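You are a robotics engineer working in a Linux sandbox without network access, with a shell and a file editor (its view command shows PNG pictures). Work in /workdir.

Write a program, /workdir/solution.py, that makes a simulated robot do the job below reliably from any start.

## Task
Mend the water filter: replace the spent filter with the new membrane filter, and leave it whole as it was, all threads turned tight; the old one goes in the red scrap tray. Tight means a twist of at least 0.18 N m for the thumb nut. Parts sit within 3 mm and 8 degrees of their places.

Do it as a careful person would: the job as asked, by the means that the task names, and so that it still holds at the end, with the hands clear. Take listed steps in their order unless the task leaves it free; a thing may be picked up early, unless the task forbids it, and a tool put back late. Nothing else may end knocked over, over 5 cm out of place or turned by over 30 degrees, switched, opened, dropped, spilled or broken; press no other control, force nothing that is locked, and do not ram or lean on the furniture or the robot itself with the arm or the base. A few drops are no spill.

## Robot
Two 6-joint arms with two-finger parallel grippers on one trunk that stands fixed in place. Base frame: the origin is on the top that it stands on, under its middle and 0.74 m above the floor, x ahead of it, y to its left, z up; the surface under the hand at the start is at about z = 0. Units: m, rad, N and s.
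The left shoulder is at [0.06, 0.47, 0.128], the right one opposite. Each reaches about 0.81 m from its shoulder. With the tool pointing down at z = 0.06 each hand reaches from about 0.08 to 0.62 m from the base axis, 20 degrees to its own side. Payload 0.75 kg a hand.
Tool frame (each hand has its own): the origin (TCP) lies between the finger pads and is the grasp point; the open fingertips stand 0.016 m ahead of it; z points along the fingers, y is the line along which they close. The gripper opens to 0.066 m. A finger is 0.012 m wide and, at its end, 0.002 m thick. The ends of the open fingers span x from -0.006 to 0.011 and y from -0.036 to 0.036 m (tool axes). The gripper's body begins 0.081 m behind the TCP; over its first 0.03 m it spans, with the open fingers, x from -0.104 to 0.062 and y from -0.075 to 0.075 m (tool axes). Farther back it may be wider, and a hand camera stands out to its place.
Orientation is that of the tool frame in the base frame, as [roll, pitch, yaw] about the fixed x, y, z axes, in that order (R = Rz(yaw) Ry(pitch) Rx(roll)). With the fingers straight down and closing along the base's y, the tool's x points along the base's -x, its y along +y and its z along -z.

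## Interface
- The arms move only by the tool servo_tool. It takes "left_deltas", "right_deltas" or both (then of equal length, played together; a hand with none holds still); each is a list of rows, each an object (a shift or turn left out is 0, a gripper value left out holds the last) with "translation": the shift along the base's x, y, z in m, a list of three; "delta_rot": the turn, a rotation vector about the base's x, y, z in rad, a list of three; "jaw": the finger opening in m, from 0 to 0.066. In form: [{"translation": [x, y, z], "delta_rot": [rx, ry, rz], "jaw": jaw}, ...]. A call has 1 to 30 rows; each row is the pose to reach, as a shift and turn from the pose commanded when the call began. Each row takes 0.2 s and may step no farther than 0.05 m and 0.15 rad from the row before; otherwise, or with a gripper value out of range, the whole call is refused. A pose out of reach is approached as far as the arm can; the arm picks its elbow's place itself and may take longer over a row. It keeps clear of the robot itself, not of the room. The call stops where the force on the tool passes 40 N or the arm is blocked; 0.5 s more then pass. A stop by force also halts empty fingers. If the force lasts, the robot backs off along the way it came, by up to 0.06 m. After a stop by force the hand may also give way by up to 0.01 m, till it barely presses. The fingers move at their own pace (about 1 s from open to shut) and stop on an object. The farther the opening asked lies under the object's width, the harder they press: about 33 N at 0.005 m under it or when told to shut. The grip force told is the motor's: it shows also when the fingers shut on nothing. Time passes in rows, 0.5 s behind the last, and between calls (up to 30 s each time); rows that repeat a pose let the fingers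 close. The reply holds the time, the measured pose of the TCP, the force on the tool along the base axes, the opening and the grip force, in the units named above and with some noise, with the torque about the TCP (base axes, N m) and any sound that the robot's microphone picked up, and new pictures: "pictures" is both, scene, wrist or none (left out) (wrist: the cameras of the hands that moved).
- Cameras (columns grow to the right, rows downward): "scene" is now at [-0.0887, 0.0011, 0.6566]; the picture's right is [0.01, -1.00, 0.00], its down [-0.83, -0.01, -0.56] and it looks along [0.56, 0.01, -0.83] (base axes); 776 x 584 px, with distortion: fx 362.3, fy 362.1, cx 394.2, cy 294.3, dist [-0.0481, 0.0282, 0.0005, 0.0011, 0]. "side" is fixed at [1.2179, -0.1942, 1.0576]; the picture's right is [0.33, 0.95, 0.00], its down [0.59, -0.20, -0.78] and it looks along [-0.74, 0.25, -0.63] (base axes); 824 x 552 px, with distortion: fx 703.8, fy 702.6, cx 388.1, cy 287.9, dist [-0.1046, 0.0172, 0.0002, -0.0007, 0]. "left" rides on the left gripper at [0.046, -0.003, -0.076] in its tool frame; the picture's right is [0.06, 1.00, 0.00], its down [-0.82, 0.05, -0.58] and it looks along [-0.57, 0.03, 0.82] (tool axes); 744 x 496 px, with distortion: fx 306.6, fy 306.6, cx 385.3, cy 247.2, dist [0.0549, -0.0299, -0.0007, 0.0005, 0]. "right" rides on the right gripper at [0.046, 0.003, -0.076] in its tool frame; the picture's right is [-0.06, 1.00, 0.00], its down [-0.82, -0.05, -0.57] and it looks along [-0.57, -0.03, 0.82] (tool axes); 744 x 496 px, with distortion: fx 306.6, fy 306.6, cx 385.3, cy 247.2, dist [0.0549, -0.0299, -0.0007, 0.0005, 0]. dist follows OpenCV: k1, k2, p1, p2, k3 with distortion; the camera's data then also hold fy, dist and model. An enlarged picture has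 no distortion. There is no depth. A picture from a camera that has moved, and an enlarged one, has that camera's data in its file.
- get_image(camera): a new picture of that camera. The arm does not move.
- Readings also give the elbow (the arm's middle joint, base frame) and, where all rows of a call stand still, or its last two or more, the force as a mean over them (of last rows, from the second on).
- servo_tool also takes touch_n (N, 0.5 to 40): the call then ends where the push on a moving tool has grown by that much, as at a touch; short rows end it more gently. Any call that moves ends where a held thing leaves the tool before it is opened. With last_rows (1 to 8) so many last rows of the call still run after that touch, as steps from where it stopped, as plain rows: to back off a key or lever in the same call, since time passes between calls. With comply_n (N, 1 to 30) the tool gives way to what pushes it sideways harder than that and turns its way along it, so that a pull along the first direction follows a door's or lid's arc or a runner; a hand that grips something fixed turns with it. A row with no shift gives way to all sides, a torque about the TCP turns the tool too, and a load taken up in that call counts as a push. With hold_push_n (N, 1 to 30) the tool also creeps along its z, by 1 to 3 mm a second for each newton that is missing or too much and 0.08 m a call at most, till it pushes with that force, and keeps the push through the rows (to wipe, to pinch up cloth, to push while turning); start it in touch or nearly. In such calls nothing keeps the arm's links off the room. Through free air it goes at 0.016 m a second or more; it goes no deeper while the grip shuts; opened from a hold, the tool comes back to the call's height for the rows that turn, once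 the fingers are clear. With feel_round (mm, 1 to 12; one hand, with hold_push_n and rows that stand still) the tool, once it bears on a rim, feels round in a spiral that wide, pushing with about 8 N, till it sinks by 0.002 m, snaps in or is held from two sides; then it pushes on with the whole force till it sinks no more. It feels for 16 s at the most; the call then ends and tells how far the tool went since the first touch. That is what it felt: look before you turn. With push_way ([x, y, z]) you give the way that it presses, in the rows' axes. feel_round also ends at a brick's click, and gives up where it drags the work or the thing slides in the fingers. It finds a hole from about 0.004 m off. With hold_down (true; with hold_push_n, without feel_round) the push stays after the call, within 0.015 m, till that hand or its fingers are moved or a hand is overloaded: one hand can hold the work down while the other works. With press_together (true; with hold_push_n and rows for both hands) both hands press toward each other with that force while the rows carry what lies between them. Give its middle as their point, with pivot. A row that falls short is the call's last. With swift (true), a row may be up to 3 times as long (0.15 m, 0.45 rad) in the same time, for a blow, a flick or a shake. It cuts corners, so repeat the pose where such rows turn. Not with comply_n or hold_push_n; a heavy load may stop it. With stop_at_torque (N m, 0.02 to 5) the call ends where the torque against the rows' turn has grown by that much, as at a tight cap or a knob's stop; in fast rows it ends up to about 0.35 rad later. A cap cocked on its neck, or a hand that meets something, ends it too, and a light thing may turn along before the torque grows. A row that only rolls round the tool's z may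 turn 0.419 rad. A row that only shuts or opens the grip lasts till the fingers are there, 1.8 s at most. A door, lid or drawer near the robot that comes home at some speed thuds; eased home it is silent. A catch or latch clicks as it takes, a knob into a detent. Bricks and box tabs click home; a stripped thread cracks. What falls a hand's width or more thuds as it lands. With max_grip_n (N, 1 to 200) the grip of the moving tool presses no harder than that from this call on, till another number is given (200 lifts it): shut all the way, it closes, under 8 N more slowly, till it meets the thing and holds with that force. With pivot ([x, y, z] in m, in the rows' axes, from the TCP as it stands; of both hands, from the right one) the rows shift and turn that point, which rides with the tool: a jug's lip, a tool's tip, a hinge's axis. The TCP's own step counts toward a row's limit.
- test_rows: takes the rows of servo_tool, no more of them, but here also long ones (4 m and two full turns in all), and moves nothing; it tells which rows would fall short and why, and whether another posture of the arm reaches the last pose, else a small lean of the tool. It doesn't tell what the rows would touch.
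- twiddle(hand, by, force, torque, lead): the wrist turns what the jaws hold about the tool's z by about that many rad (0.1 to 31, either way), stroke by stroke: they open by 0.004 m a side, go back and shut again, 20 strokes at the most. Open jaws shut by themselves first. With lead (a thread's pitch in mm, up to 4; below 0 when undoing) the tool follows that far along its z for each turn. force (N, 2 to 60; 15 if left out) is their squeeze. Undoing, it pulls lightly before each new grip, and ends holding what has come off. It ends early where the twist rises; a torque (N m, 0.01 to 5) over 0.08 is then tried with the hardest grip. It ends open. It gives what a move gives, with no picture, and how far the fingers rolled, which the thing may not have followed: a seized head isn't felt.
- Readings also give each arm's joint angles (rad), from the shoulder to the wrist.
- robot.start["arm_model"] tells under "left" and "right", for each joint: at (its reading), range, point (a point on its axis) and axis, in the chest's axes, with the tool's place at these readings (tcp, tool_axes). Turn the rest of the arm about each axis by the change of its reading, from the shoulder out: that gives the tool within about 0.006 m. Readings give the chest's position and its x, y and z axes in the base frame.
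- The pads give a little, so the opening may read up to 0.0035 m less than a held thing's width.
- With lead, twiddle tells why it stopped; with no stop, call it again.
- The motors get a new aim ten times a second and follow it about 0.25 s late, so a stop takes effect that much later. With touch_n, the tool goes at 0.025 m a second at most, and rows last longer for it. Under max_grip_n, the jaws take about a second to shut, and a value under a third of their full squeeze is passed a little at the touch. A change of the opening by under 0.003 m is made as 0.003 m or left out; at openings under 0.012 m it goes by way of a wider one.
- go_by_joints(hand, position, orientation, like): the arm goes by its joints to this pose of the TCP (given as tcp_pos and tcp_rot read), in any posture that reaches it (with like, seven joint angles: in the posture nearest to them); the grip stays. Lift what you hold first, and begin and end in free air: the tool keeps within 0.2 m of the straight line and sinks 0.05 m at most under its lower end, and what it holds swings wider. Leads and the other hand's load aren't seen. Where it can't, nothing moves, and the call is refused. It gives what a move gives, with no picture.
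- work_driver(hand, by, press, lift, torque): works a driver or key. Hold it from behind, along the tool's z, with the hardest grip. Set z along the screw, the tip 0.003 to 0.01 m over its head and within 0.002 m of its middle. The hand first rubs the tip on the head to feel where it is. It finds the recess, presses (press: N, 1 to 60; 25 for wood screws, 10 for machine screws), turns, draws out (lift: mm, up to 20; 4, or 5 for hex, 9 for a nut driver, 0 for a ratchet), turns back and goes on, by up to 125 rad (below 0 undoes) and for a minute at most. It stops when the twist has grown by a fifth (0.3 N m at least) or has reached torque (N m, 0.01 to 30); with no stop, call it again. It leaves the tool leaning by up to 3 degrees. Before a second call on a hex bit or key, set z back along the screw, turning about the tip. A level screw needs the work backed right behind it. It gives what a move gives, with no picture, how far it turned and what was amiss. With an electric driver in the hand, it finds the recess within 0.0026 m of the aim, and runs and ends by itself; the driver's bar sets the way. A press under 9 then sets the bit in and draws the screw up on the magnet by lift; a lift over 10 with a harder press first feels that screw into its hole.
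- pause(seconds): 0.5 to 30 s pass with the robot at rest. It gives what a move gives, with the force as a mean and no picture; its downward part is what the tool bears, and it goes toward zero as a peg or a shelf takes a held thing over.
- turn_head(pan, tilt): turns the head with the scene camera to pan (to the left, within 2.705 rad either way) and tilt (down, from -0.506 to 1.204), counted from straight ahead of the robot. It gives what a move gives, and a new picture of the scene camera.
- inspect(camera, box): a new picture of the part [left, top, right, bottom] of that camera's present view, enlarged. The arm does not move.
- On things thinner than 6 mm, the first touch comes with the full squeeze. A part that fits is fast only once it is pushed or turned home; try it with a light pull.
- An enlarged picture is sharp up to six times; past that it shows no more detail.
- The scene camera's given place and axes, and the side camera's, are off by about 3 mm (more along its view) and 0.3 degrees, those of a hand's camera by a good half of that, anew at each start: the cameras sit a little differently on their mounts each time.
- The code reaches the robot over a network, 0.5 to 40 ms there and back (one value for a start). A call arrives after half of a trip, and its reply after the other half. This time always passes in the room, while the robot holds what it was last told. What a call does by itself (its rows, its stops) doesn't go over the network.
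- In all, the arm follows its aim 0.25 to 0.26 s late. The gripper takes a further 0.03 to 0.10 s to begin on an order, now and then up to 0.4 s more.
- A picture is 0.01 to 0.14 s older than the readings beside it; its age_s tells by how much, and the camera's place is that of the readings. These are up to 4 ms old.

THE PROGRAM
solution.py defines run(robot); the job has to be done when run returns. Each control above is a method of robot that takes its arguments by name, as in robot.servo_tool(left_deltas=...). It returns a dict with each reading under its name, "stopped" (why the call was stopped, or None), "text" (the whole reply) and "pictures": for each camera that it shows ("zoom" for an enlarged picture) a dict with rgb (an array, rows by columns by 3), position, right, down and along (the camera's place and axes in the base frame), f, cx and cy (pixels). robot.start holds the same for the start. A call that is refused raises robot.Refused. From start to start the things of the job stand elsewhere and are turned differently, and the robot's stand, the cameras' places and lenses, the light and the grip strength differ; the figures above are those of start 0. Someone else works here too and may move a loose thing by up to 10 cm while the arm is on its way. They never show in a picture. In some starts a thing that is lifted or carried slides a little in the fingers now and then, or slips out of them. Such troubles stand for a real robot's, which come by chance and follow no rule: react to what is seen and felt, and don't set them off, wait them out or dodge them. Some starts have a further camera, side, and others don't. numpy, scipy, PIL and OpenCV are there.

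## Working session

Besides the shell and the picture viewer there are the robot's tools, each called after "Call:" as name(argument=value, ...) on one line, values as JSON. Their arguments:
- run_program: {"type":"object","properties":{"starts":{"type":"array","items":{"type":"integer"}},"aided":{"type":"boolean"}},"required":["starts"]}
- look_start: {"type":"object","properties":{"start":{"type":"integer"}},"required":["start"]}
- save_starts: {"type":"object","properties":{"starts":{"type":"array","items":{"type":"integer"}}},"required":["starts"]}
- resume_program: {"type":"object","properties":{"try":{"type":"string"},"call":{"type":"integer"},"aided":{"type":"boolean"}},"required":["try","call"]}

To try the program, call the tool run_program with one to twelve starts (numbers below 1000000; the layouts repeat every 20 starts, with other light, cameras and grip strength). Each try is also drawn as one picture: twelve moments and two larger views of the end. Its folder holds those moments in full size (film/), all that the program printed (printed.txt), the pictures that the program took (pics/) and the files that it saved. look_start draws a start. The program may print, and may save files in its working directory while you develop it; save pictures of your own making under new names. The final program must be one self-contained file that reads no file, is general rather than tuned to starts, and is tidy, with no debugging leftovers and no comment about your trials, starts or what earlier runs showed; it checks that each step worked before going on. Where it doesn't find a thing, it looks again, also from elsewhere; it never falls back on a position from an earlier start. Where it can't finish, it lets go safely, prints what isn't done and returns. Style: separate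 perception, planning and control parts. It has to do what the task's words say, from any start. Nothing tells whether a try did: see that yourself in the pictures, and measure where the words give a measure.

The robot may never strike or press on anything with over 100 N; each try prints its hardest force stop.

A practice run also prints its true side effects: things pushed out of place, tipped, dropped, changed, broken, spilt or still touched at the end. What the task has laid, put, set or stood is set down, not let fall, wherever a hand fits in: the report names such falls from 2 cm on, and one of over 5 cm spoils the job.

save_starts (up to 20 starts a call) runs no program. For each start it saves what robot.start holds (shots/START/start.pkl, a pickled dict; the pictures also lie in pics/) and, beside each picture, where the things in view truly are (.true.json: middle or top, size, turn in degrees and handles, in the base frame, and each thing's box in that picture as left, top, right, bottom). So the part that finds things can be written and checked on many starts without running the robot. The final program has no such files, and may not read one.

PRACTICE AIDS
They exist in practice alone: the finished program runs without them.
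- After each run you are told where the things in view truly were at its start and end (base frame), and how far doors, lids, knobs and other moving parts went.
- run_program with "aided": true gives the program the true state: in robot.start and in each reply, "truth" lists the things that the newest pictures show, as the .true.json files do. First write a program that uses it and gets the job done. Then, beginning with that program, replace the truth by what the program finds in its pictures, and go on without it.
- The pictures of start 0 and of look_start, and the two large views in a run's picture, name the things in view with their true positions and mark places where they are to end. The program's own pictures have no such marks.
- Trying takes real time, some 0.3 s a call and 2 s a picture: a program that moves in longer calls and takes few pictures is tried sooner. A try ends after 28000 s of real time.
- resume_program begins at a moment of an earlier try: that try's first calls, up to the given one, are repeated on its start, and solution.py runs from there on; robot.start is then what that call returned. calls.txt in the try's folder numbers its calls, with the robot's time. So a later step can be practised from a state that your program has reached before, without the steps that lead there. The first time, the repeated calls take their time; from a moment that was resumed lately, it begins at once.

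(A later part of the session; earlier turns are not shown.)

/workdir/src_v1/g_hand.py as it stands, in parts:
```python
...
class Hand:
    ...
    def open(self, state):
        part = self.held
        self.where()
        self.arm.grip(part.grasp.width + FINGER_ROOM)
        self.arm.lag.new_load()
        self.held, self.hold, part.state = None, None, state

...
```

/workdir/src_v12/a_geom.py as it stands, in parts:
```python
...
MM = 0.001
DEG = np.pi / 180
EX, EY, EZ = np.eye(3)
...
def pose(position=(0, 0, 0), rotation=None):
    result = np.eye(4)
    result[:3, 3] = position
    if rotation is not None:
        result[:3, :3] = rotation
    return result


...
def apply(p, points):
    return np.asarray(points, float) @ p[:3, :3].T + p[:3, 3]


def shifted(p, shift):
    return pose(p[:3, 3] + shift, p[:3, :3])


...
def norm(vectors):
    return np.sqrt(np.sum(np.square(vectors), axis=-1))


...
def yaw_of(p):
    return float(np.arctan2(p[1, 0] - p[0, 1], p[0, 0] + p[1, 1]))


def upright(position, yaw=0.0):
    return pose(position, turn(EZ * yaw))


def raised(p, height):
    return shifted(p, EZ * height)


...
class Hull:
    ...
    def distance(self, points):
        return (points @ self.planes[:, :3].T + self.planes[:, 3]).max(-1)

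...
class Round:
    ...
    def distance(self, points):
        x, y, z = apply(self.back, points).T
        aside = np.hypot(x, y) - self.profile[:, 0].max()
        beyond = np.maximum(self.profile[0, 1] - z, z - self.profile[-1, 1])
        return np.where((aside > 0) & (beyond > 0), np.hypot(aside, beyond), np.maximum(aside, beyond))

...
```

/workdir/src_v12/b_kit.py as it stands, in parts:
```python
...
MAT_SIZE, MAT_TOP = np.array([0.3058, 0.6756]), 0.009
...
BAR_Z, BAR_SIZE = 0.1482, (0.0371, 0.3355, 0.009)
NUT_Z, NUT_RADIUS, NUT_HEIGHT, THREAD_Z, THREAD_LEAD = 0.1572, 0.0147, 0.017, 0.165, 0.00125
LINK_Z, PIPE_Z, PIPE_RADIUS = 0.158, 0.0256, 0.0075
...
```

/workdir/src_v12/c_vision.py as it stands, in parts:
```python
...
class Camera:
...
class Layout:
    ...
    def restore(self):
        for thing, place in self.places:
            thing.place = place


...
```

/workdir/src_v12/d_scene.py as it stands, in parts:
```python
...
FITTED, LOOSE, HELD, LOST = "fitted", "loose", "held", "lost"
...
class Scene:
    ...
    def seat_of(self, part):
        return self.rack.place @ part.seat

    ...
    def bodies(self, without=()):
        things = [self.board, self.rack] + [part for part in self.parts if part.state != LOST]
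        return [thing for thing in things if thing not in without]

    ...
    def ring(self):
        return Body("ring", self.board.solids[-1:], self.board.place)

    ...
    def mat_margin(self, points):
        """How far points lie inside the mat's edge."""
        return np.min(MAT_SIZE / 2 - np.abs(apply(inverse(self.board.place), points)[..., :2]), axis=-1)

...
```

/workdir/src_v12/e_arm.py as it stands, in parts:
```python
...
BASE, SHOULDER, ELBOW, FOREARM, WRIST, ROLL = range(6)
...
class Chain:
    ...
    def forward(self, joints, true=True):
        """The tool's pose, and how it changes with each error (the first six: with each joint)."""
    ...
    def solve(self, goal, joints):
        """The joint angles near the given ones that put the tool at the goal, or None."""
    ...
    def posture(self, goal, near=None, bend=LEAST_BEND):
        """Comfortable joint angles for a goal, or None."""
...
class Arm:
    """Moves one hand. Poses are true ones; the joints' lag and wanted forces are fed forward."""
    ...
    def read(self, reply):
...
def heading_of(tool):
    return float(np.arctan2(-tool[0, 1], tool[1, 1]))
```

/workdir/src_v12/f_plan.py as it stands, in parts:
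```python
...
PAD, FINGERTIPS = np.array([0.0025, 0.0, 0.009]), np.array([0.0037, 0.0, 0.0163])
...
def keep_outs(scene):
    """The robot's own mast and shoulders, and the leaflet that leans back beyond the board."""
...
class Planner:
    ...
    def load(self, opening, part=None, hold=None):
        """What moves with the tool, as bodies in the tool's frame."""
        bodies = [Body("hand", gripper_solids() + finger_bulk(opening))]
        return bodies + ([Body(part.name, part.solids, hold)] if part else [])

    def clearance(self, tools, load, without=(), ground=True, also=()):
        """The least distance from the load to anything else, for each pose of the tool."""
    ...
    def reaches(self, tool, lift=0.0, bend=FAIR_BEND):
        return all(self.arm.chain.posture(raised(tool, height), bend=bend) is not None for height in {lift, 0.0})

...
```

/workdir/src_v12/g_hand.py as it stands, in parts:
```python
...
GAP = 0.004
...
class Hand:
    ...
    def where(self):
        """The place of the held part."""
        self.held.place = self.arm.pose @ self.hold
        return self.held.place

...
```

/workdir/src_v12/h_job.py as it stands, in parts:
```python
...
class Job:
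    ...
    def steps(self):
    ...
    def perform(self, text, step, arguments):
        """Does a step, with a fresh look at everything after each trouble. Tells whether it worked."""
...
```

View /workdir/v/m153.png

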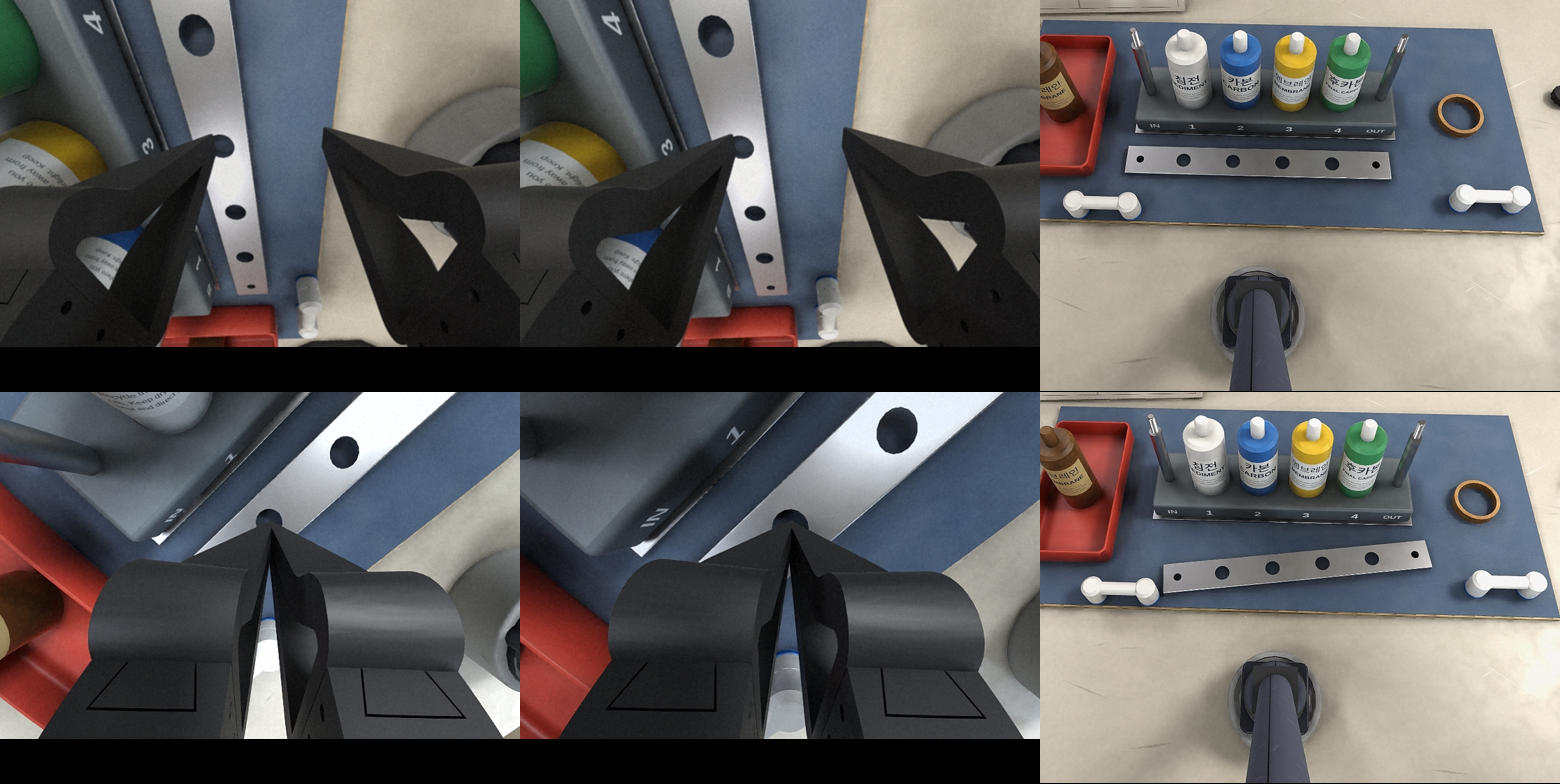

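```bash
cd /workdir; cat > dry.py <<'EOF'
"""dry.py STEPS COUNT [seed] [layouts]: the real job logic on an ideal arm, with a part moved by someone"""
import sys,os,pickle,glob,time,collections,builtins,numpy as np
SRC=os.environ.get('SRC','src')
exec(compile(''.join(open(f'/workdir/{SRC}/{f}.py').read() for f in 'a_geom b_kit c_vision d_scene e_arm f_plan g_hand h_job z_dev'.split()),'src','exec'))
P=builtins.print; LOG=[]
def print(*a,**k): LOG.append(' '.join(map(str,a)))
class F0:
    Refused=Exception
    def __init__(s,start): s.start=start
Camera.__init__=lambda s,r,n:setattr(s,'first_place',np.eye(4))
ST=dict(clear=1.0,drags=0,where='')
def follow(s,path,jaw=None,free=True,insist=0.0):
    if jaw is not None: s.width=jaw
    h=JOB.hands[s.side]
    if h.held: h.held.state=HELD
    c=h.planner.clearance([s.chain.forward(q)[0] for q in path[::2]+path[-1:]],[h.planner.gripper]).min()
    if c<ST['clear']: ST['clear']=c
    s.joints=s.aim=path[-1]
    if h.held: h.where()
Arm.follow=follow
def settle(s,goal,point,tol):
    q=s.chain.solve(goal,s.joints)
    if q is not None: s.joints=q
Arm.settle=settle
Arm.grip=lambda s,w:setattr(s,'width',w or s.last_width)
Arm.anchor=lambda s:None
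def wind(s,w,force=None,dwell=0): s.joints=np.r_[s.joints[:ROLL],-s.sign*w]
Arm.wind=wind
_close=Hand.close_on
def close_on(h,part): h.arm.last_width=part.grasp.width-0.003; _close(h,part)
Hand.close_on=close_on
def look(h,*parts):
    if h.held: h.where()
    h.view=None; return True
Hand.look=look; Hand.sees=lambda h,p:True
def press(h,level,forces,stall=0):
    part=h.held; S=h.scene; w=h.where()
    if level<w[2,3]:
        near=part.seat is not None and norm((w-S.seat_of(part))[:2,3])<0.01
        level=max(level,(THREAD_Z if part in S.nuts.values() else part.seat[2,3]) if near else w[2,3]-GAP)
        if near and part.grasp.pipe and level<LINK_Z+1e-4: h.arm.heard+='snap'
    settle(h.arm,raised(h.arm.pose,level-w[2,3]),0,0); h.where(); return True
Hand.press=press
Scene.read_label=lambda s,v:0.0
Job.survey=lambda j:None
def search(j,part):
    if part.state==LOST: part.state=LOOSE
Job.search=search
def dragged(place,hole,shift):
    for k in range(10):
        s=place[:3,:3].T@shift/10; a=hole[1]; d=np.hypot(a,BAR_SIZE[1]/2)
        if abs(s[0])<abs(s[1])*0.1: place=shifted(place,shift/10); continue
        place=place@pose(hole+s)@upright((0,0,0),-np.sign(a)*s[0]/d)@pose(-hole)
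    return place
_drag=Hand.drag
def drag(h,bar,hook,shift):
    p0=bar.place; _drag(h,bar,hook,shift); ST['drags']+=1
    bar.place=dragged(p0,apply(hook,FINGERTIPS)*(1,1,0),shift)
    S=h.scene; g=min((b.distance(apply(raised(bar.place,MM),bar.points)).min(),b.name) for b in S.bodies([bar,S.board])+[S.ring()]+keep_outs(S))
    if g[0]<-0.001: ST['where']+=' bumps %s %.0f'%(g[1],g[0]*1e3)
Hand.drag=drag
LAY={'A':(500,'030'),'B':(93,'020'),'C':(604,'030'),'b':(91,'020'),'a':(679,'030')}
def job_at(lay,step):
    global JOB
    number,run=LAY[lay]
    JOB=job=Job(F0(pickle.load(open(f'/workdir/ck/{number}.start','rb'))))
    restore(job,pickle.load(open(f'/workdir/ck/{number}_{run}_{step}.ck','rb'))['state'])
    for h in job.hands.values(): h.arm.joints=h.arm.chain.posture(h.home); h.arm.last_width=0.02
    return job
def part_of(S,step): return {6:S.tray,7:S.fresh,9:S.bar,10:S.nuts['right'],12:S.nuts['left'],14:S.links['left'],15:S.links['right']}[step]
def move(S,part,rng):
    p0=part.place
    while True:
        a=rng.uniform(0,2*np.pi); d=rng.uniform(.03,.1)
        part.place=upright(p0[:3,3]+d*np.array([np.cos(a),np.sin(a),0]),yaw_of(p0)+rng.uniform(-25,25)*DEG*(rng.random()<.4))
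        pts=apply(part.place,part.points); m=S.mat_margin(pts); part.place[2,3]=MAT_TOP*(m.max()>0); pts=apply(part.place,part.points)
        if m.max()>0 and S.mat_margin(part.centre)<0.003: continue
        if min(b.distance(pts+EZ*.002).min() for b in S.bodies([part,S.board])+[S.ring()]+keep_outs(S))>0.005: return
def trial(lay,step,seed):
    job=job_at(lay,step); S=job.scene; part=part_of(S,step); rng=np.random.default_rng([seed,step,ord(lay)])
    move(S,part,rng); at='%s %.0f'%(fmt((part.centre-S.rack.place[:3,3])[:2]),yaw_of(part.place)/DEG)
    LOG.clear(); ST.update(clear=1.0,drags=0,where=''); t0=time.process_time()
    ok=job.perform(*job.steps()[step])
    if ok: ok=job.perform(*job.steps()[-1])
    return ok,at,time.process_time()-t0
if __name__=='__main__':
    seed0=int(sys.argv[3]) if len(sys.argv)>3 else 0
    for step in map(int,sys.argv[1].split(',')):
        for lay in (sys.argv[4] if len(sys.argv)>4 else 'ABC'):
            tally=collections.Counter(); times=[]; low=[]
            for seed in range(seed0,seed0+int(sys.argv[2])):
                ok,at,t=trial(lay,step,seed); times.append(t); low.append(ST['clear'])
                tally['FAIL' if not ok else 'trouble' if LOG else 'dragged' if ST['drags'] else 'ok']+=1
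                if LOG or ST['where'] or ST['clear']<0.004: P('   ',lay,step,seed,'ok' if ok else 'FAIL',at,'drags',ST['drags'],ST['where'],'clear %.0f'%(ST['clear']*1e3),len(LOG),sorted(set(l.split(': ',1)[-1][:60] for l in LOG))[:2],flush=True)
            P(step,lay,dict(tally),'time %.0f max %.0f'%(np.mean(times),max(times)),'least clear %.0f'%(min(low)*1e3),flush=True)
EOF
export OMP_NUM_THREADS=1; (timeout 500 python3 dry.py 9 20 > v/a.txt 2>&1 & timeout 500 python3 dry.py 14,15 20 > v/b.txt 2>&1; wait); cat v/a.txt v/b.txt | cut -c1-220
```

```text
    A 9 1 FAIL [-207.8 5.8] -0 drags 1  clear 3 6 ['the right hand has no free way to [0.115 0.123 0.063].']
    A 9 4 ok [-89.3 -63.5] -0 drags 1  clear 3 0 []
    A 9 5 ok [-70.4 -92.4] -0 drags 2  bumps rack -8 bumps rack -8 clear 4 0 []
    A 9 7 ok [-92.1 16.4] -0 drags 1  bumps left pipe link -2 clear 8 0 []
    A 9 9 ok [-75.9 -115.8] 0 drags 2  bumps rack -8 bumps rack -7 clear 2 0 []
    A 9 10 ok [-80.2 -116.7] -0 drags 2  bumps rack -4 bumps rack -8 clear 3 0 []
    A 9 13 ok [-101.1 3.8] -0 drags 1  bumps left pipe link -5 clear 10 0 []
    A 9 15 FAIL [-106.3 -62.9] 9 drags 0  clear 11 6 ['the right hand has no free way to [0.323 0.001 0.217].', 'there is no room to put the clamp bar down.']
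    A 9 19 ok [-99.1 -6.0] -0 drags 1  bumps left pipe link -5 clear 8 0 []
9 A {'dragged': 14, 'FAIL': 2, 'ok': 4} time 9 max 23 least clear 2
    B 9 0 FAIL [-89.3 -50.5] -0 drags 1  clear 5 6 ['the clamp bar can be neither gripped nor dragged.']
    B 9 1 FAIL [-79.7 -81.9] -2 drags 0  clear 1000 6 ['the clamp bar can be neither gripped nor dragged.']
    B 9 3 ok [-90.4 -113.1] -0 drags 1  clear -1 0 []
    B 9 4 FAIL [-148.9 16.7] -5 drags 0  clear 1000 6 ['the clamp bar can be neither gripped nor dragged.']
    B 9 8 ok [-105.6 32.3] -0 drags 1  clear 3 0 []
    B 9 12 FAIL [-85.3 -92.5] -0 drags 0  clear 1000 6 ['the clamp bar can be neither gripped nor dragged.']
    B 9 13 FAIL [-76.6 -42.8] -0 drags 1  bumps rack -1 clear 11 6 ['the clamp bar can be neither gripped nor dragged.']
    B 9 14 ok [-136.0 71.0] -0 drags 0  clear 12 2 ['the left hand has no free way to [ 0.147 -0.028  0.071].', 'the right hand has no grip on the clamp bar.']
    B 9 15 ok [-100.1 41.7] -2 drags 0  clear 8 1 ['the left hand cannot reach [0.143 0.1   0.026].']
    B 9 16 FAIL [-76.9 -0.7] -0 drags 1  clear 8 6 ['the clamp bar can be neither gripped nor dragged.']
14 A {'ok': 20} time 1 max 4 least clear 6
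    B 14 1 ok [-191.5 150.0] -0 drags 0  clear 10 1 ['the left hand has no free way to [0.268 0.058 0.224].']
    B 14 3 ok [-194.3 145.3] -0 drags 0  clear 13 1 ['the left hand has no free way to [0.268 0.058 0.224].']
    B 14 12 ok [-283.5 173.0] -0 drags 0  clear 25 1 ['the left hand has no free way to [0.268 0.057 0.224].']
    B 14 15 ok [-261.1 151.8] 13 drags 0  clear 12 1 ['the left hand has no free way to [0.268 0.058 0.224].']
14 B {'ok': 16, 'trouble': 4} time 2 max 4 least clear 7
    C 14 6 ok [-276.5 196.9] -4 drags 0  clear 18 1 ['the left hand has no free way to [0.322 0.005 0.224].']
    C 14 9 ok [-245.7 198.9] -3 drags 0  clear 16 1 ['the left hand has no free way to [0.322 0.005 0.224].']
    C 14 18 ok [-231.4 165.9] 14 drags 0  clear 11 1 ['the left hand has no free way to [0.322 0.01  0.224].']
14 C {'ok': 17, 'trouble': 3} time 2 max 6 least clear 8
15 A {'ok': 20} time 1 max 3 least clear 5
    B 15 13 FAIL [-191.6 -308.9] -0 drags 0  clear 1000 6 ['the right hand has no free way to [ 0.076 -0.309  0.071].']
15 B {'ok': 19, 'FAIL': 1} time 2 max 9 least clear 6
    C 15 6 FAIL [-210.9 -269.2] 19 drags 0  clear 1000 6 ['the right hand has no free way to [ 0.111 -0.322  0.071].']
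15 C {'ok': 19, 'FAIL': 1} time 1 max 10 least clear 9
```

```bash
cd /workdir; cat > dry2.py <<'EOF'
import sys; A=sys.argv[1:]
exec(open('/workdir/dry.py').read().split("if __name__")[0])
np.set_printoptions(precision=2,suppress=True,linewidth=200)
_route=Planner.route; seen=[]
def route(pl,goal,load):
    try: return _route(pl,goal,load)
    except Trouble:
        if not seen:
            seen.append(1)
            for name,t in (('start',pl.arm.pose),('goal',goal)):
                P('  ',name,fmt(t[:3,3]),'z',t[:3,2],'head %.0f'%(heading_of(t)/DEG),'q',pl.arm.chain.posture(t),'\n      up',(pl.clearance([raised(t,z) for z in np.arange(0,0.21,0.02)],load)*1e3).round(),[int(pl.reaches(raised(t,z))) for z in np.arange(0,0.21,0.02)])
        raise
Planner.route=route
for a in A:
    lay,step,seed=a.split(','); seen.clear(); P(a); P('  ',trial(lay,int(step),int(seed)))
P(JOB.hands['left'].arm.chain.limits.T)
EOF
OMP_NUM_THREADS=1 timeout 550 python3 dry2.py B,14,1 B,14,12 C,14,6 C,14,18 B,15,13 C,15,6 A,9,1 A,9,15 B,9,14
```

```text
B,14,1
   start [75.5 144.7 72.2] z [-0.   -0.09 -1.  ] head -90 q [ 1.52 -0.01  2.14  0.01  0.92 -0.06] 
      up [10. 10. 10. 10. 10. 10. 10. 10. 10. 10. 10.] [1, 1, 1, 1, 1, 1, 1, 1, 1, 1, 1]
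   goal [267.6 57.6 224.2] z [-0.   -0.09 -1.  ] head -91 q [ 1.09  0.32  1.16  0.04  1.58 -0.49] 
      up [ 25.  45.  65.  85.  99. 117. 135. 137. 137. 137. 137.] [1, 1, 1, 1, 1, 1, 0, 0, 0, 0, 0]
   (True, '[-191.5 150.0] -0', 2.4765020929999997)
B,14,12
   start [-16.5 167.5 72.0] z [-0. -0. -1.] head -90 q [ 1.82 -0.    2.12  0.    1.01  0.24] 
      up [25. 25. 25. 25. 25. 25. 25. 25. 25. 25. 25.] [1, 1, 1, 1, 1, 1, 1, 1, 1, 1, 1]
   goal [267.6 57.5 224.0] z [-0. -0. -1.] head -91 q [ 1.11  0.38  1.06  0.    1.69 -0.47] 
      up [ 25.  45.  65.  85. 105. 125. 138. 138. 138. 138. 138.] [1, 1, 1, 1, 1, 0, 0, 0, 0, 0, 0]
   (True, '[-283.5 173.0] -0', 2.638032787)
C,14,6
   start [45.9 139.0 72.4] z [-0.01 -0.17 -0.98] head -94 q [ 1.63 -0.06  2.2  -0.01  0.82 -0.05] 
      up [18. 18. 18. 18. 18. 18. 18. 18. 18. 18. 18.] [1, 1, 1, 1, 1, 1, 1, 1, 1, 1, 1]
   goal [322.4 5.1 224.4] z [ 0.   -0.17 -0.98] head -90 q [ 1.04  0.56  0.78  0.07  1.64 -0.55] 
      up [ 25.  45.  64.  83.  99. 111. 127. 144. 163. 183. 192.] [1, 1, 0, 0, 0, 0, 0, 0, 0, 0, 0]
   (True, '[-276.5 196.9] -4', 2.7268933429999995)
C,14,18
   start [90.6 112.8 71.5] z [ 0.04 -0.17 -0.98] head 104 q [ 1.52  0.03  2.1  -0.06  0.83 -2.95] 
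      up [11. 11. 11. 11. 11. 11. 11. 11. 11. 11. 11.] [1, 1, 1, 1, 1, 1, 1, 1, 1, 1, 1]
   goal [322.3 10.0 223.5] z [ 0.   -0.17 -0.98] head 90 q [1.03 0.53 0.83 0.07 1.62 2.58] 
      up [ 25.  45.  65.  85. 105. 124. 142. 162. 181. 192. 192.] [1, 1, 1, 0, 0, 0, 0, 0, 0, 0, 0]
   (True, '[-231.4 165.9] 14', 6.267103728)
B,15,13
   start [240.0 -370.0 300.0] z [-0.  0. -1.] head 0 q [ 0.51 -0.48  1.78 -0.02  1.81  0.45] 
      up [120. 135. 151. 167. 185. 203. 221. 240. 259. 277. 297.] [1, 1, 1, 1, 1, 1, 0, 0, 0, 0, 0]
   goal [75.5 -309.1 70.8] z [-0.   -0.42 -0.91] head 90 q [ 1.52 -0.17  2.39 -0.04  1.33 -0.09] 
      up [14. 14. 14. 27. 46. 46. 46. 46. 50. 61. 75.] [1, 1, 1, 1, 1, 1, 1, 1, 1, 1, 1]
   (False, '[-191.6 -308.9] -0', 9.120205599000002)
C,15,6
   start [240.0 -370.0 300.0] z [ 0. -0. -1.] head -0 q [ 0.56 -0.48  1.79 -0.05  1.82  0.53] 
      up [120. 135. 151. 167. 185. 203. 221. 240. 259. 277. 297.] [1, 1, 1, 1, 1, 0, 0, 0, 0, 0, 0]
   goal [111.0 -322.2 70.6] z [ 0.16 -0.47 -0.87] head 109 q [ 1.54 -0.14  2.4  -0.25  1.36 -0.32] 
      up [10. 10. 12. 28. 28. 28. 28. 28. 35. 50. 67.] [1, 1, 1, 1, 1, 1, 1, 1, 1, 1, 1]
   (False, '[-210.9 -269.2] 19', 9.863523447999999)
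A,9,1
   start [240.0 -370.0 300.0] z [ 0.  0. -1.] head 0 q [ 0.56 -0.48  1.79 -0.07  1.81  0.51] 
      up [119. 134. 150. 167. 184. 202. 221. 239. 258. 277. 296.] [1, 1, 1, 1, 1, 1, 0, 0, 0, 0, 0]
   goal [115.2 122.7 62.7] z [ 0.    0.09 -1.  ] head 90 q [ 1.51  0.97  0.56 -0.06  1.5  -0.11] 
      up [10. 10. 10. 10. 10. 10. 10. 10. 10. 10. 10.] [1, 1, 0, 0, 0, 0, 0, 0, 0, 0, 0]
   (False, '[-207.8 5.8] -0', 15.238287059999998)
A,9,15
   start [240.0 -370.0 300.0] z [-0.  0. -1.] head -0 q [ 0.56 -0.48  1.79 -0.07  1.81  0.51] 
      up [ 12.  32.  52.  72.  92. 112. 132. 152. 172. 192. 212.] [1, 1, 1, 1, 1, 1, 0, 0, 0, 0, 0]
   goal [323.0 1.2 216.6] z [-0.   -0.42 -0.91] head 90 q None 
      up [ 25.  45.  63.  76.  93. 110. 127. 145. 164. 183. 193.] [0, 0, 0, 0, 0, 0, 0, 0, 0, 0, 0]
   (False, '[-106.3 -62.9] 9', 8.992822740999998)
B,9,14
   start [130.1 72.2 78.3] z [-0.   -0.26 -0.97] head 90 q [1.37 0.12 1.97 0.07 0.79 2.9 ] 
      up [12. 12. 12. 12. 12. 12. 12. 12. 12. 12. 12.] [1, 1, 1, 1, 1, 1, 1, 1, 1, 1, 1]
   goal [146.9 -28.2 70.5] z [-0.   -0.26 -0.97] head 90 q [1.38 0.43 1.53 0.06 0.92 2.92] 
      up [17. 17. 17. 17. 17. 17. 17. 17. 17. 17. 17.] [1, 1, 1, 1, 1, 1, 1, 1, 1, 1, 1]
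   (True, '[-136.0 71.0] -0', 6.455868372000005)
[[-3.05 -1.82  0.03 -3.05 -1.83 -3.05]
 [ 3.05  1.22  3.11  3.05  2.2   3.05]]
```

```bash
cd /workdir && ls && diff -rq src src_v12; cmp solution.py v/final_v12.py && echo same; wc -l src/*.py solution.py; cat build.sh
```

```text
H.py
__pycache__
ba.py
build.sh
cal1.py
ck
dev.py
dry.py
dry2.py
f1.py
f2.py
fl1.py
fl2.py
fl3.py
fl4.py
kin0.py
mc.py
mc2.py
mc3.py
mc4.py
mc5.py
mc6.py
mc7.py
mc8.py
mock.py
mont.py
pd1.py
pd2.py
pics
plot.py
relook.py
rl2.py
runs
shots
sl.py
solution.py
src
src_old
src_v1
src_v10
src_v11
src_v12
src_v2
src_v3
src_v4
src_v5
src_v6
src_v7
src_v8
src_v9
start0
t1.py
t10.py
t11.py
t12.py
t13.py
t14.py
t15.py
t16.py
t17.py
t18.py
t19.py
t2.py
t20.py
t21.py
t22.py
t23.py
t24.py
t25.py
t26.py
t27.py
t28.py
t3.py
t30.py
t31.py
t32.py
t33.py
t34.py
t4.py
t40.py
t41.py
t42.py
t43.py
t44.py
t45.py
t46.py
t47.py
t48.py
t49.py
t5.py
t50.py
t51.py
t52.py
t53.py
t54.py
t55.py
t56.py
t57.py
t6.py
t60.py
t61.py
t62.py
t63.py
t64.py
t65.py
t66.py
t67.py
t7.py
t70.py
t71.py
t72.py
t73.py
t74.py
t75.py
t76.py
t77.py
t78.py
t79.py
t8.py
t80.py
t81.py
t82.py
t9.py
v
wb1.py
wb2.py
wb3.py
wb4.py
same
   255 src/a_geom.py
   129 src/b_kit.py
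   360 src/c_vision.py
   362 src/d_scene.py
   344 src/e_arm.py
   245 src/f_plan.py
   342 src/g_hand.py
   413 src/h_job.py
    11 src/i_run.py
    34 src/x_exp.py
     5 src/y_turn.py
   101 src/z_dev.py
  2461 solution.py
  5062 total
#!/bin/bash
# build.sh dev [until] | final
cd /workdir/src; cat a_geom.py b_kit.py c_vision.py d_scene.py e_arm.py f_plan.py g_hand.py h_job.py > ../solution.py
if [ "$1" = dev ]; then cat z_dev.py $3 >> ../solution.py; printf "def run(robot): dev_run(robot,${2:-99})\n" >> ../solution.py; else cat i_run.py >> ../solution.py; fi
python3 -m py_compile ../solution.py
```

```bash
cd /workdir && cat src/f_plan.py
```

```text
# ======================================================================================
# Planning: grips, free ways, and places to put parts down
# ======================================================================================

PAD, FINGERTIPS = np.array([0.0025, 0.0, 0.009]), np.array([0.0037, 0.0, 0.0163])
FINGER_ROOM = 0.016
HOVER = 0.045
TRAVEL_SPEED, TRAVEL_ROOM = 0.13, 0.015


def keep_outs(scene):
    """The robot's own mast and shoulders, and the leaflet that leans back beyond the board."""
    robot = mast_foot_solids() + [Round([(0.04, 0), (0.04, 0.8)], "hidden", pose((0.015, 0, 0)), False)]
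    robot += [Round([(0.10, 0), (0.10, 0.2)], "hidden", pose((0.06, 0.47 * sign, 0)), False) for sign in (-1, 1)]
    beyond = Hull([(MAT_SIZE[0] / 2 + x, y, z) for x, z in ((0.005, 0), (0.165, 0.28), (0.6, 0.28), (0.6, 0))
                   for y in (-0.8, 0.8)], "hidden", False)
    return [Body("robot", robot), Body("beyond the board", [beyond], scene.board.place)]


def ground_of(scene):
    """The table, with the board on it."""
    return Body("ground", [block(3, 3, -0.1, 0, "hidden", traced=False), *scene.board.solids], scene.board.place)


def across(first, second, height):
    """The upright frame midway between two points, with its y along the line to the first."""
    middle, line = (first + second) / 2, first - second
    return upright((*middle[:2], height), np.arctan2(-line[0], line[1]))


def lift_of(part):
    """How far a part is lifted to be clear of its seat."""
    return max(HOVER, part.entry.height - part.seat[2, 3] + 0.025)


def drawn_back(tool, distance):
    """The tool, shifted upwards in the plane of its fingers."""
    closing = tool[:3, 1]
    return shifted(tool, distance * unit(EZ - closing * closing[2]))


class Groping:
    """Where to feel next for a seat that is not quite where it is seen; each miss rules some places out.
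    A place is a shift along x and y, and the shift that a turn gives to the part's openings."""

    def __init__(self, entry):
        self.entry = entry
        spread = np.outer(np.linspace(0.3, 1.5, 400), [1, 1, 0.6 * (entry.span > 0)]) * MM
        self.places = np.random.default_rng(0).normal(size=spread.shape) * spread
        self.odds = np.ones(len(spread))
        self.scale = np.array([1, 1, entry.span])

    def enters(self, tried):
        x, y, spin = np.moveaxis(np.abs(tried[..., None, :] - self.places), -1, 0)
        return 1 / (1 + (np.hypot(x + spin, y) / self.entry.play) ** 4)

    def next_step(self):
        x, y, spin = self.places[np.argmax(self.enters(self.places) @ self.odds)]
        return np.array([x, y, 0, 0, 0, spin / (self.entry.span or 1)])

    def missed(self, step):
        self.odds *= 1 - 0.8 * self.enters(step[[0, 1, 5]] * self.scale)


class Planner:
    def __init__(self, scene, arm):
        self.scene, self.arm = scene, arm
        self.rack_points = scene.rack.skin()
        self.gripper = Body("gripper", gripper_solids())
        self.gripper_points = self.gripper.skin(0.02)

    def load(self, opening, part=None, hold=None):
        """What moves with the tool, as bodies in the tool's frame."""
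        bodies = [Body("hand", gripper_solids() + finger_bulk(opening))]
        return bodies + ([Body(part.name, part.solids, hold)] if part else [])

    def clearance(self, tools, load, without=(), ground=True, also=()):
        """The least distance from the load to anything else, for each pose of the tool."""
        things = [part for part in self.scene.parts if part.state in (FITTED, LOOSE) and part not in without]
        things += also
        points = np.vstack([apply(self.scene.rack.place, self.rack_points)]
                           + [apply(part.place, part.points) for part in things]
                           + [apply(arm.pose, self.gripper_points) for arm in self.scene.arms if arm is not self.arm])
        corners = np.vstack([apply(body.place, body.skin(0.04)) for body in load])
        walls = keep_outs(self.scene) + [ground_of(self.scene)] * ground
        least = []
        for tool in tools:
            near = apply(inverse(tool), points[norm(points - tool[:3, 3]) < 0.25])
            least.append(min([body.distance(near).min(initial=1.0) for body in load]
                             + [wall.distance(apply(tool, corners)).min() for wall in walls]))
        return np.array(least)

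    def reaches(self, tool, lift=0.0, bend=FAIR_BEND):
        return all(self.arm.chain.posture(raised(tool, height), bend=bend) is not None for height in {lift, 0.0})

    def inwards(self, tool):
        return unit((self.arm.chain.points[BASE] - tool[:3, 3]) * (1, 1, 0))

    def outward_heading(self, point):
        """The heading at which the wrist need not roll."""
        return float(np.arctan2(*(point - self.arm.chain.points[BASE])[1::-1]))

    def within_reach(self, tool):
        """The pose, drawn towards the shoulder as far as is needed to reach it."""
        nearer = (shifted(tool, self.inwards(tool) * distance) for distance in np.arange(0, 0.12, 0.015))
        return next(filter(self.reaches, nearer), tool)

    def way_out(self, loaded):
        """A pose above the present one, or None. Where the reach ends the hand leans; a loaded one only a little."""
        tool = self.arm.pose
        axis = np.cross(EZ, self.inwards(tool))
        if loaded:
            options = [(raised(tool, HOVER * share), lean)
                       for share, lean in ((1, 0), (1, 4), (0.6, 0), (1, 8), (0.3, 0))]
        else:
            options = [(drawn_back(tool, HOVER), lean) for lean in range(0, 30, 4)]
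        goals = (nudged(goal, np.r_[0, 0, 0, axis * lean * DEG]) for goal, lean in options)
        return next(filter(self.reaches, goals), None)

    def grip(self, part, places, heading, awkward=False):
        """The tool's pose in the part's frame that serves at all these places, or None. It leans as little
        as it can, and at the last place its camera looks as nearly along the heading as it can."""
        ways = np.arange(0, 360, 15) if part.round else (90, 270)
        leans = np.arange(-60, 65, 5) if awkward else np.arange(-35, 40, 5)
        sways = np.arange(-60, 70, 10) if awkward and part.grasp.pipe else [0]
        options = []
        for way, lean, sway in grid(ways, leans, sways) * DEG:
            rotation = turn(EY * sway) @ pointing_down(way) @ turn(-EY * lean)
            grip = pose(EZ * part.grasp.height, rotation) @ pose(EZ * (-2 * MM if sway else part.grasp.depth) - PAD)
            askew = abs(np.arcsin((places[0] @ grip)[2, 1]))
            astray = abs(wrapped(heading_of(places[-1] @ grip) - heading))
            cost = abs(lean) + 0.05 * (lean < 0) + 2 * askew + 0.2 * astray
            options += [(cost, EASY_BEND, grip), (cost + 0.2, FAIR_BEND, grip)]
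        load = self.load(part.grasp.width + FINGER_ROOM)
        for _, bend, grip in sorted(options, key=lambda option: option[0]):
            tools = [place @ grip for place in places]
            if all(self.reaches(tool, lift_of(part), bend) for tool in tools) and self.roomy(tools, load, part):
                return grip
        return None

    def roomy(self, tools, load, part):
        """Whether the gripper's body has room at these poses and above them, and the fingers just above them."""
        corners = np.vstack([apply(tool, solid.corners) for solid in load[0].solids for tool in tools])
        return (ground_of(self.scene).distance(corners).min() > -3 * MM
                and self.scene.ring().distance(corners).min() > 2 * MM
                and self.clearance(tools + [drawn_back(tool, HOVER) for tool in tools], [self.gripper]).min() > 0.008
                and self.clearance([drawn_back(tool, 0.008) for tool in tools], load, [part], False).min() > 0.002)

    def slides(self, bar):
        """The shifts, shortest first, that take the bar over the top it lies on to where it can be gripped."""
        scene = self.scene
        things = scene.bodies([bar]) + keep_outs(scene)
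        outline = apply(raised(bar.place, MM), bar.points[::8])
        gaps = lambda shift: np.array([thing.distance(outline + shift).min() for thing in things])
        least = np.minimum(gaps(0) - 0.5 * MM, 8 * MM)
        tool = bar.place @ pose(EZ * bar.grasp.height, pointing_down(np.pi / 2)) @ pose(-PAD)
        shifts = grid(np.arange(-14, 15) * 0.005, np.arange(-6, 7) * 0.03, [0])
        for shift in sorted(shifts, key=lambda shift: norm(shift * (1, 0.5, 0))):
            if ((scene.mat_margin(bar.centre + shift) > 0.015) == (bar.place[2, 3] > MAT_TOP / 2)
                    and self.clearance([shifted(tool, shift)], [self.gripper], [bar])[0] > 0.016
                    and all(np.all(gaps(shift * share) > least) for share in (0.25, 0.5, 0.75, 1))):
                yield shift

    def hook(self, bar, shift):
        """The tool's pose in the bar's frame, with the shut fingertips at a hole, that serves for this shift."""
        around = np.arange(0, 360, 45) * DEG
        options = grid(SLOT_YS, around, around, np.arange(0, 40, 5) * DEG)
        for y, heading, way, lean in sorted(options, key=lambda option: option[3] + 3 * abs(option[0])):
            rotation = turn(lean * turn(EZ * way)[:, 0]) @ pointing_down(heading)
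            hook = pose((0, y, BAR_SIZE[2]), rotation) @ pose(-FINGERTIPS)
            tools = [bar.place @ hook, shifted(bar.place @ hook, shift)]
            if all(self.reaches(tool, HOVER) for tool in tools) and self.roomy(tools, self.load(0), bar):
                return hook
        return None

    def route(self, goal, load):
        """Joint angles that take the load to the goal: straight, over the top, or in front of the rack."""
        start = self.arm.pose
        room = min(TRAVEL_ROOM, 0.75 * self.clearance([start, goal], load).min())
        if room < -1 * MM:
            raise Trouble(f"the {self.arm.side} hand is not free to travel")
        options = [[goal]]
        for rise in (-1.0, 0.0, 0.03, 0.06, 0.10, 0.15, 0.20):
            height = max(start[2, 3], goal[2, 3]) + rise
            high = [self.within_reach(raised(tool, max(height - tool[2, 3], 0))) for tool in (start, goal)]
            options += [[high[0], goal], [high[1], goal], high + [goal]]
            options += [[high[0], pose(at[:3, 3], like[:3, :3]), high[1], goal] for at, like in (high, high[::-1])]
            for lane in self.scene.rack.place[0, 3] - np.array([0.072, 0.10, 0.13]):
                ahead = [shifted(tool, EX * min(lane - tool[0, 3], 0)) for tool in high]
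                options += [[high[0], *ahead, high[1], goal], [high[0], ahead[0], high[1], goal],
                            [high[0], ahead[1], high[1], goal]]
        known = {}
        length = lambda stops: sum(0.03 * (step > MM) + step for step in
                                   norm(np.diff([tool[:3, 3] for tool in [start] + stops], axis=0)))
        for stops in sorted(options, key=length):
            path = [(start, self.arm.joints)]
            for stop in stops:
                if stop is not goal and norm(difference(stop, path[-1][0])) < MM:
                    continue
                key = (path[-1][0].round(5).tobytes(), stop.round(5).tobytes())
                if key not in known:
                    line = self.arm.path_to(stop, TRAVEL_SPEED, path[-1])
                    clear = line and self.clearance([tool for tool, _ in line], load).min() >= room
                    known[key] = line if clear else None
                if known[key] is None:
                    break
                path += known[key] + known[key][-1:] * (stop is not goal)
            else:
                return [joints for _, joints in path[1:]]
        raise Trouble(f"the {self.arm.side} hand has no free way to {goal[:3, 3].round(3)}")

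    def viewpoint(self, point, headings, load):
        """A free pose of the tool from which its camera looks down at a point, along one of these headings."""
        for height, back in ((0.06, 0.04), (0.06, 0.01), (0.12, 0.04), (0.20, 0.06)):
            for heading in headings:
                tool = pose(point + EZ * height, pointing_down(heading)) @ pose(EX * back)
                if self.reaches(tool) and self.clearance([tool], load)[0] > TRAVEL_ROOM:
                    return tool
        raise Trouble(f"the {self.arm.side} hand has no view of {point.round(3)}")

    def parking(self, part, grip, taken=()):
        """A free place for a part where this grip can set it down; 'taken' are things yet to be put down."""
        scene = self.scene
        liked = apply(scene.rack.place, part.lay_by)
        others = [scene.rack, scene.ring(), *taken, *scene.loose(), *keep_outs(scene)]
        outline = part.points[::max(len(part.points) // 60, 1)]
        options = []
        for x, y, spin in grid(np.arange(-0.24, 0.06, 0.01), np.arange(-0.45, 0.46, 0.01),
                               [0] if part is scene.bar else [0, -np.pi / 2, np.pi / 2, np.pi]):
            place = scene.board.place @ upright((x, y, 0), spin - heading_of(grip) * part.round)
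            margins = scene.mat_margin(apply(place, outline))
            if margins.min() > 0.006 or margins.max() < -0.025:
                place[2, 3] = MAT_TOP * (margins.min() > 0)
                hard_to_see = margins.min() < 0 and part.material != "black"
                options.append((norm(place[:2, 3] - liked[:2]) + 0.01 * abs(spin) + 0.12 * hard_to_see, place))
        load = self.load(part.grasp.width + FINGER_ROOM)
        for _, place in sorted(options, key=lambda option: option[0]):
            points, tool = apply(place, outline), place @ grip
            if (all(thing.distance(points).min() > 0.018 for thing in others)
                    and self.reaches(tool, 2 * HOVER, EASY_BEND)
                    and self.clearance([tool, drawn_back(tool, HOVER)], load, ground=False, also=taken).min() > 0.014):
                return place
        raise Trouble(f"there is no room to put the {part.name} down")
```

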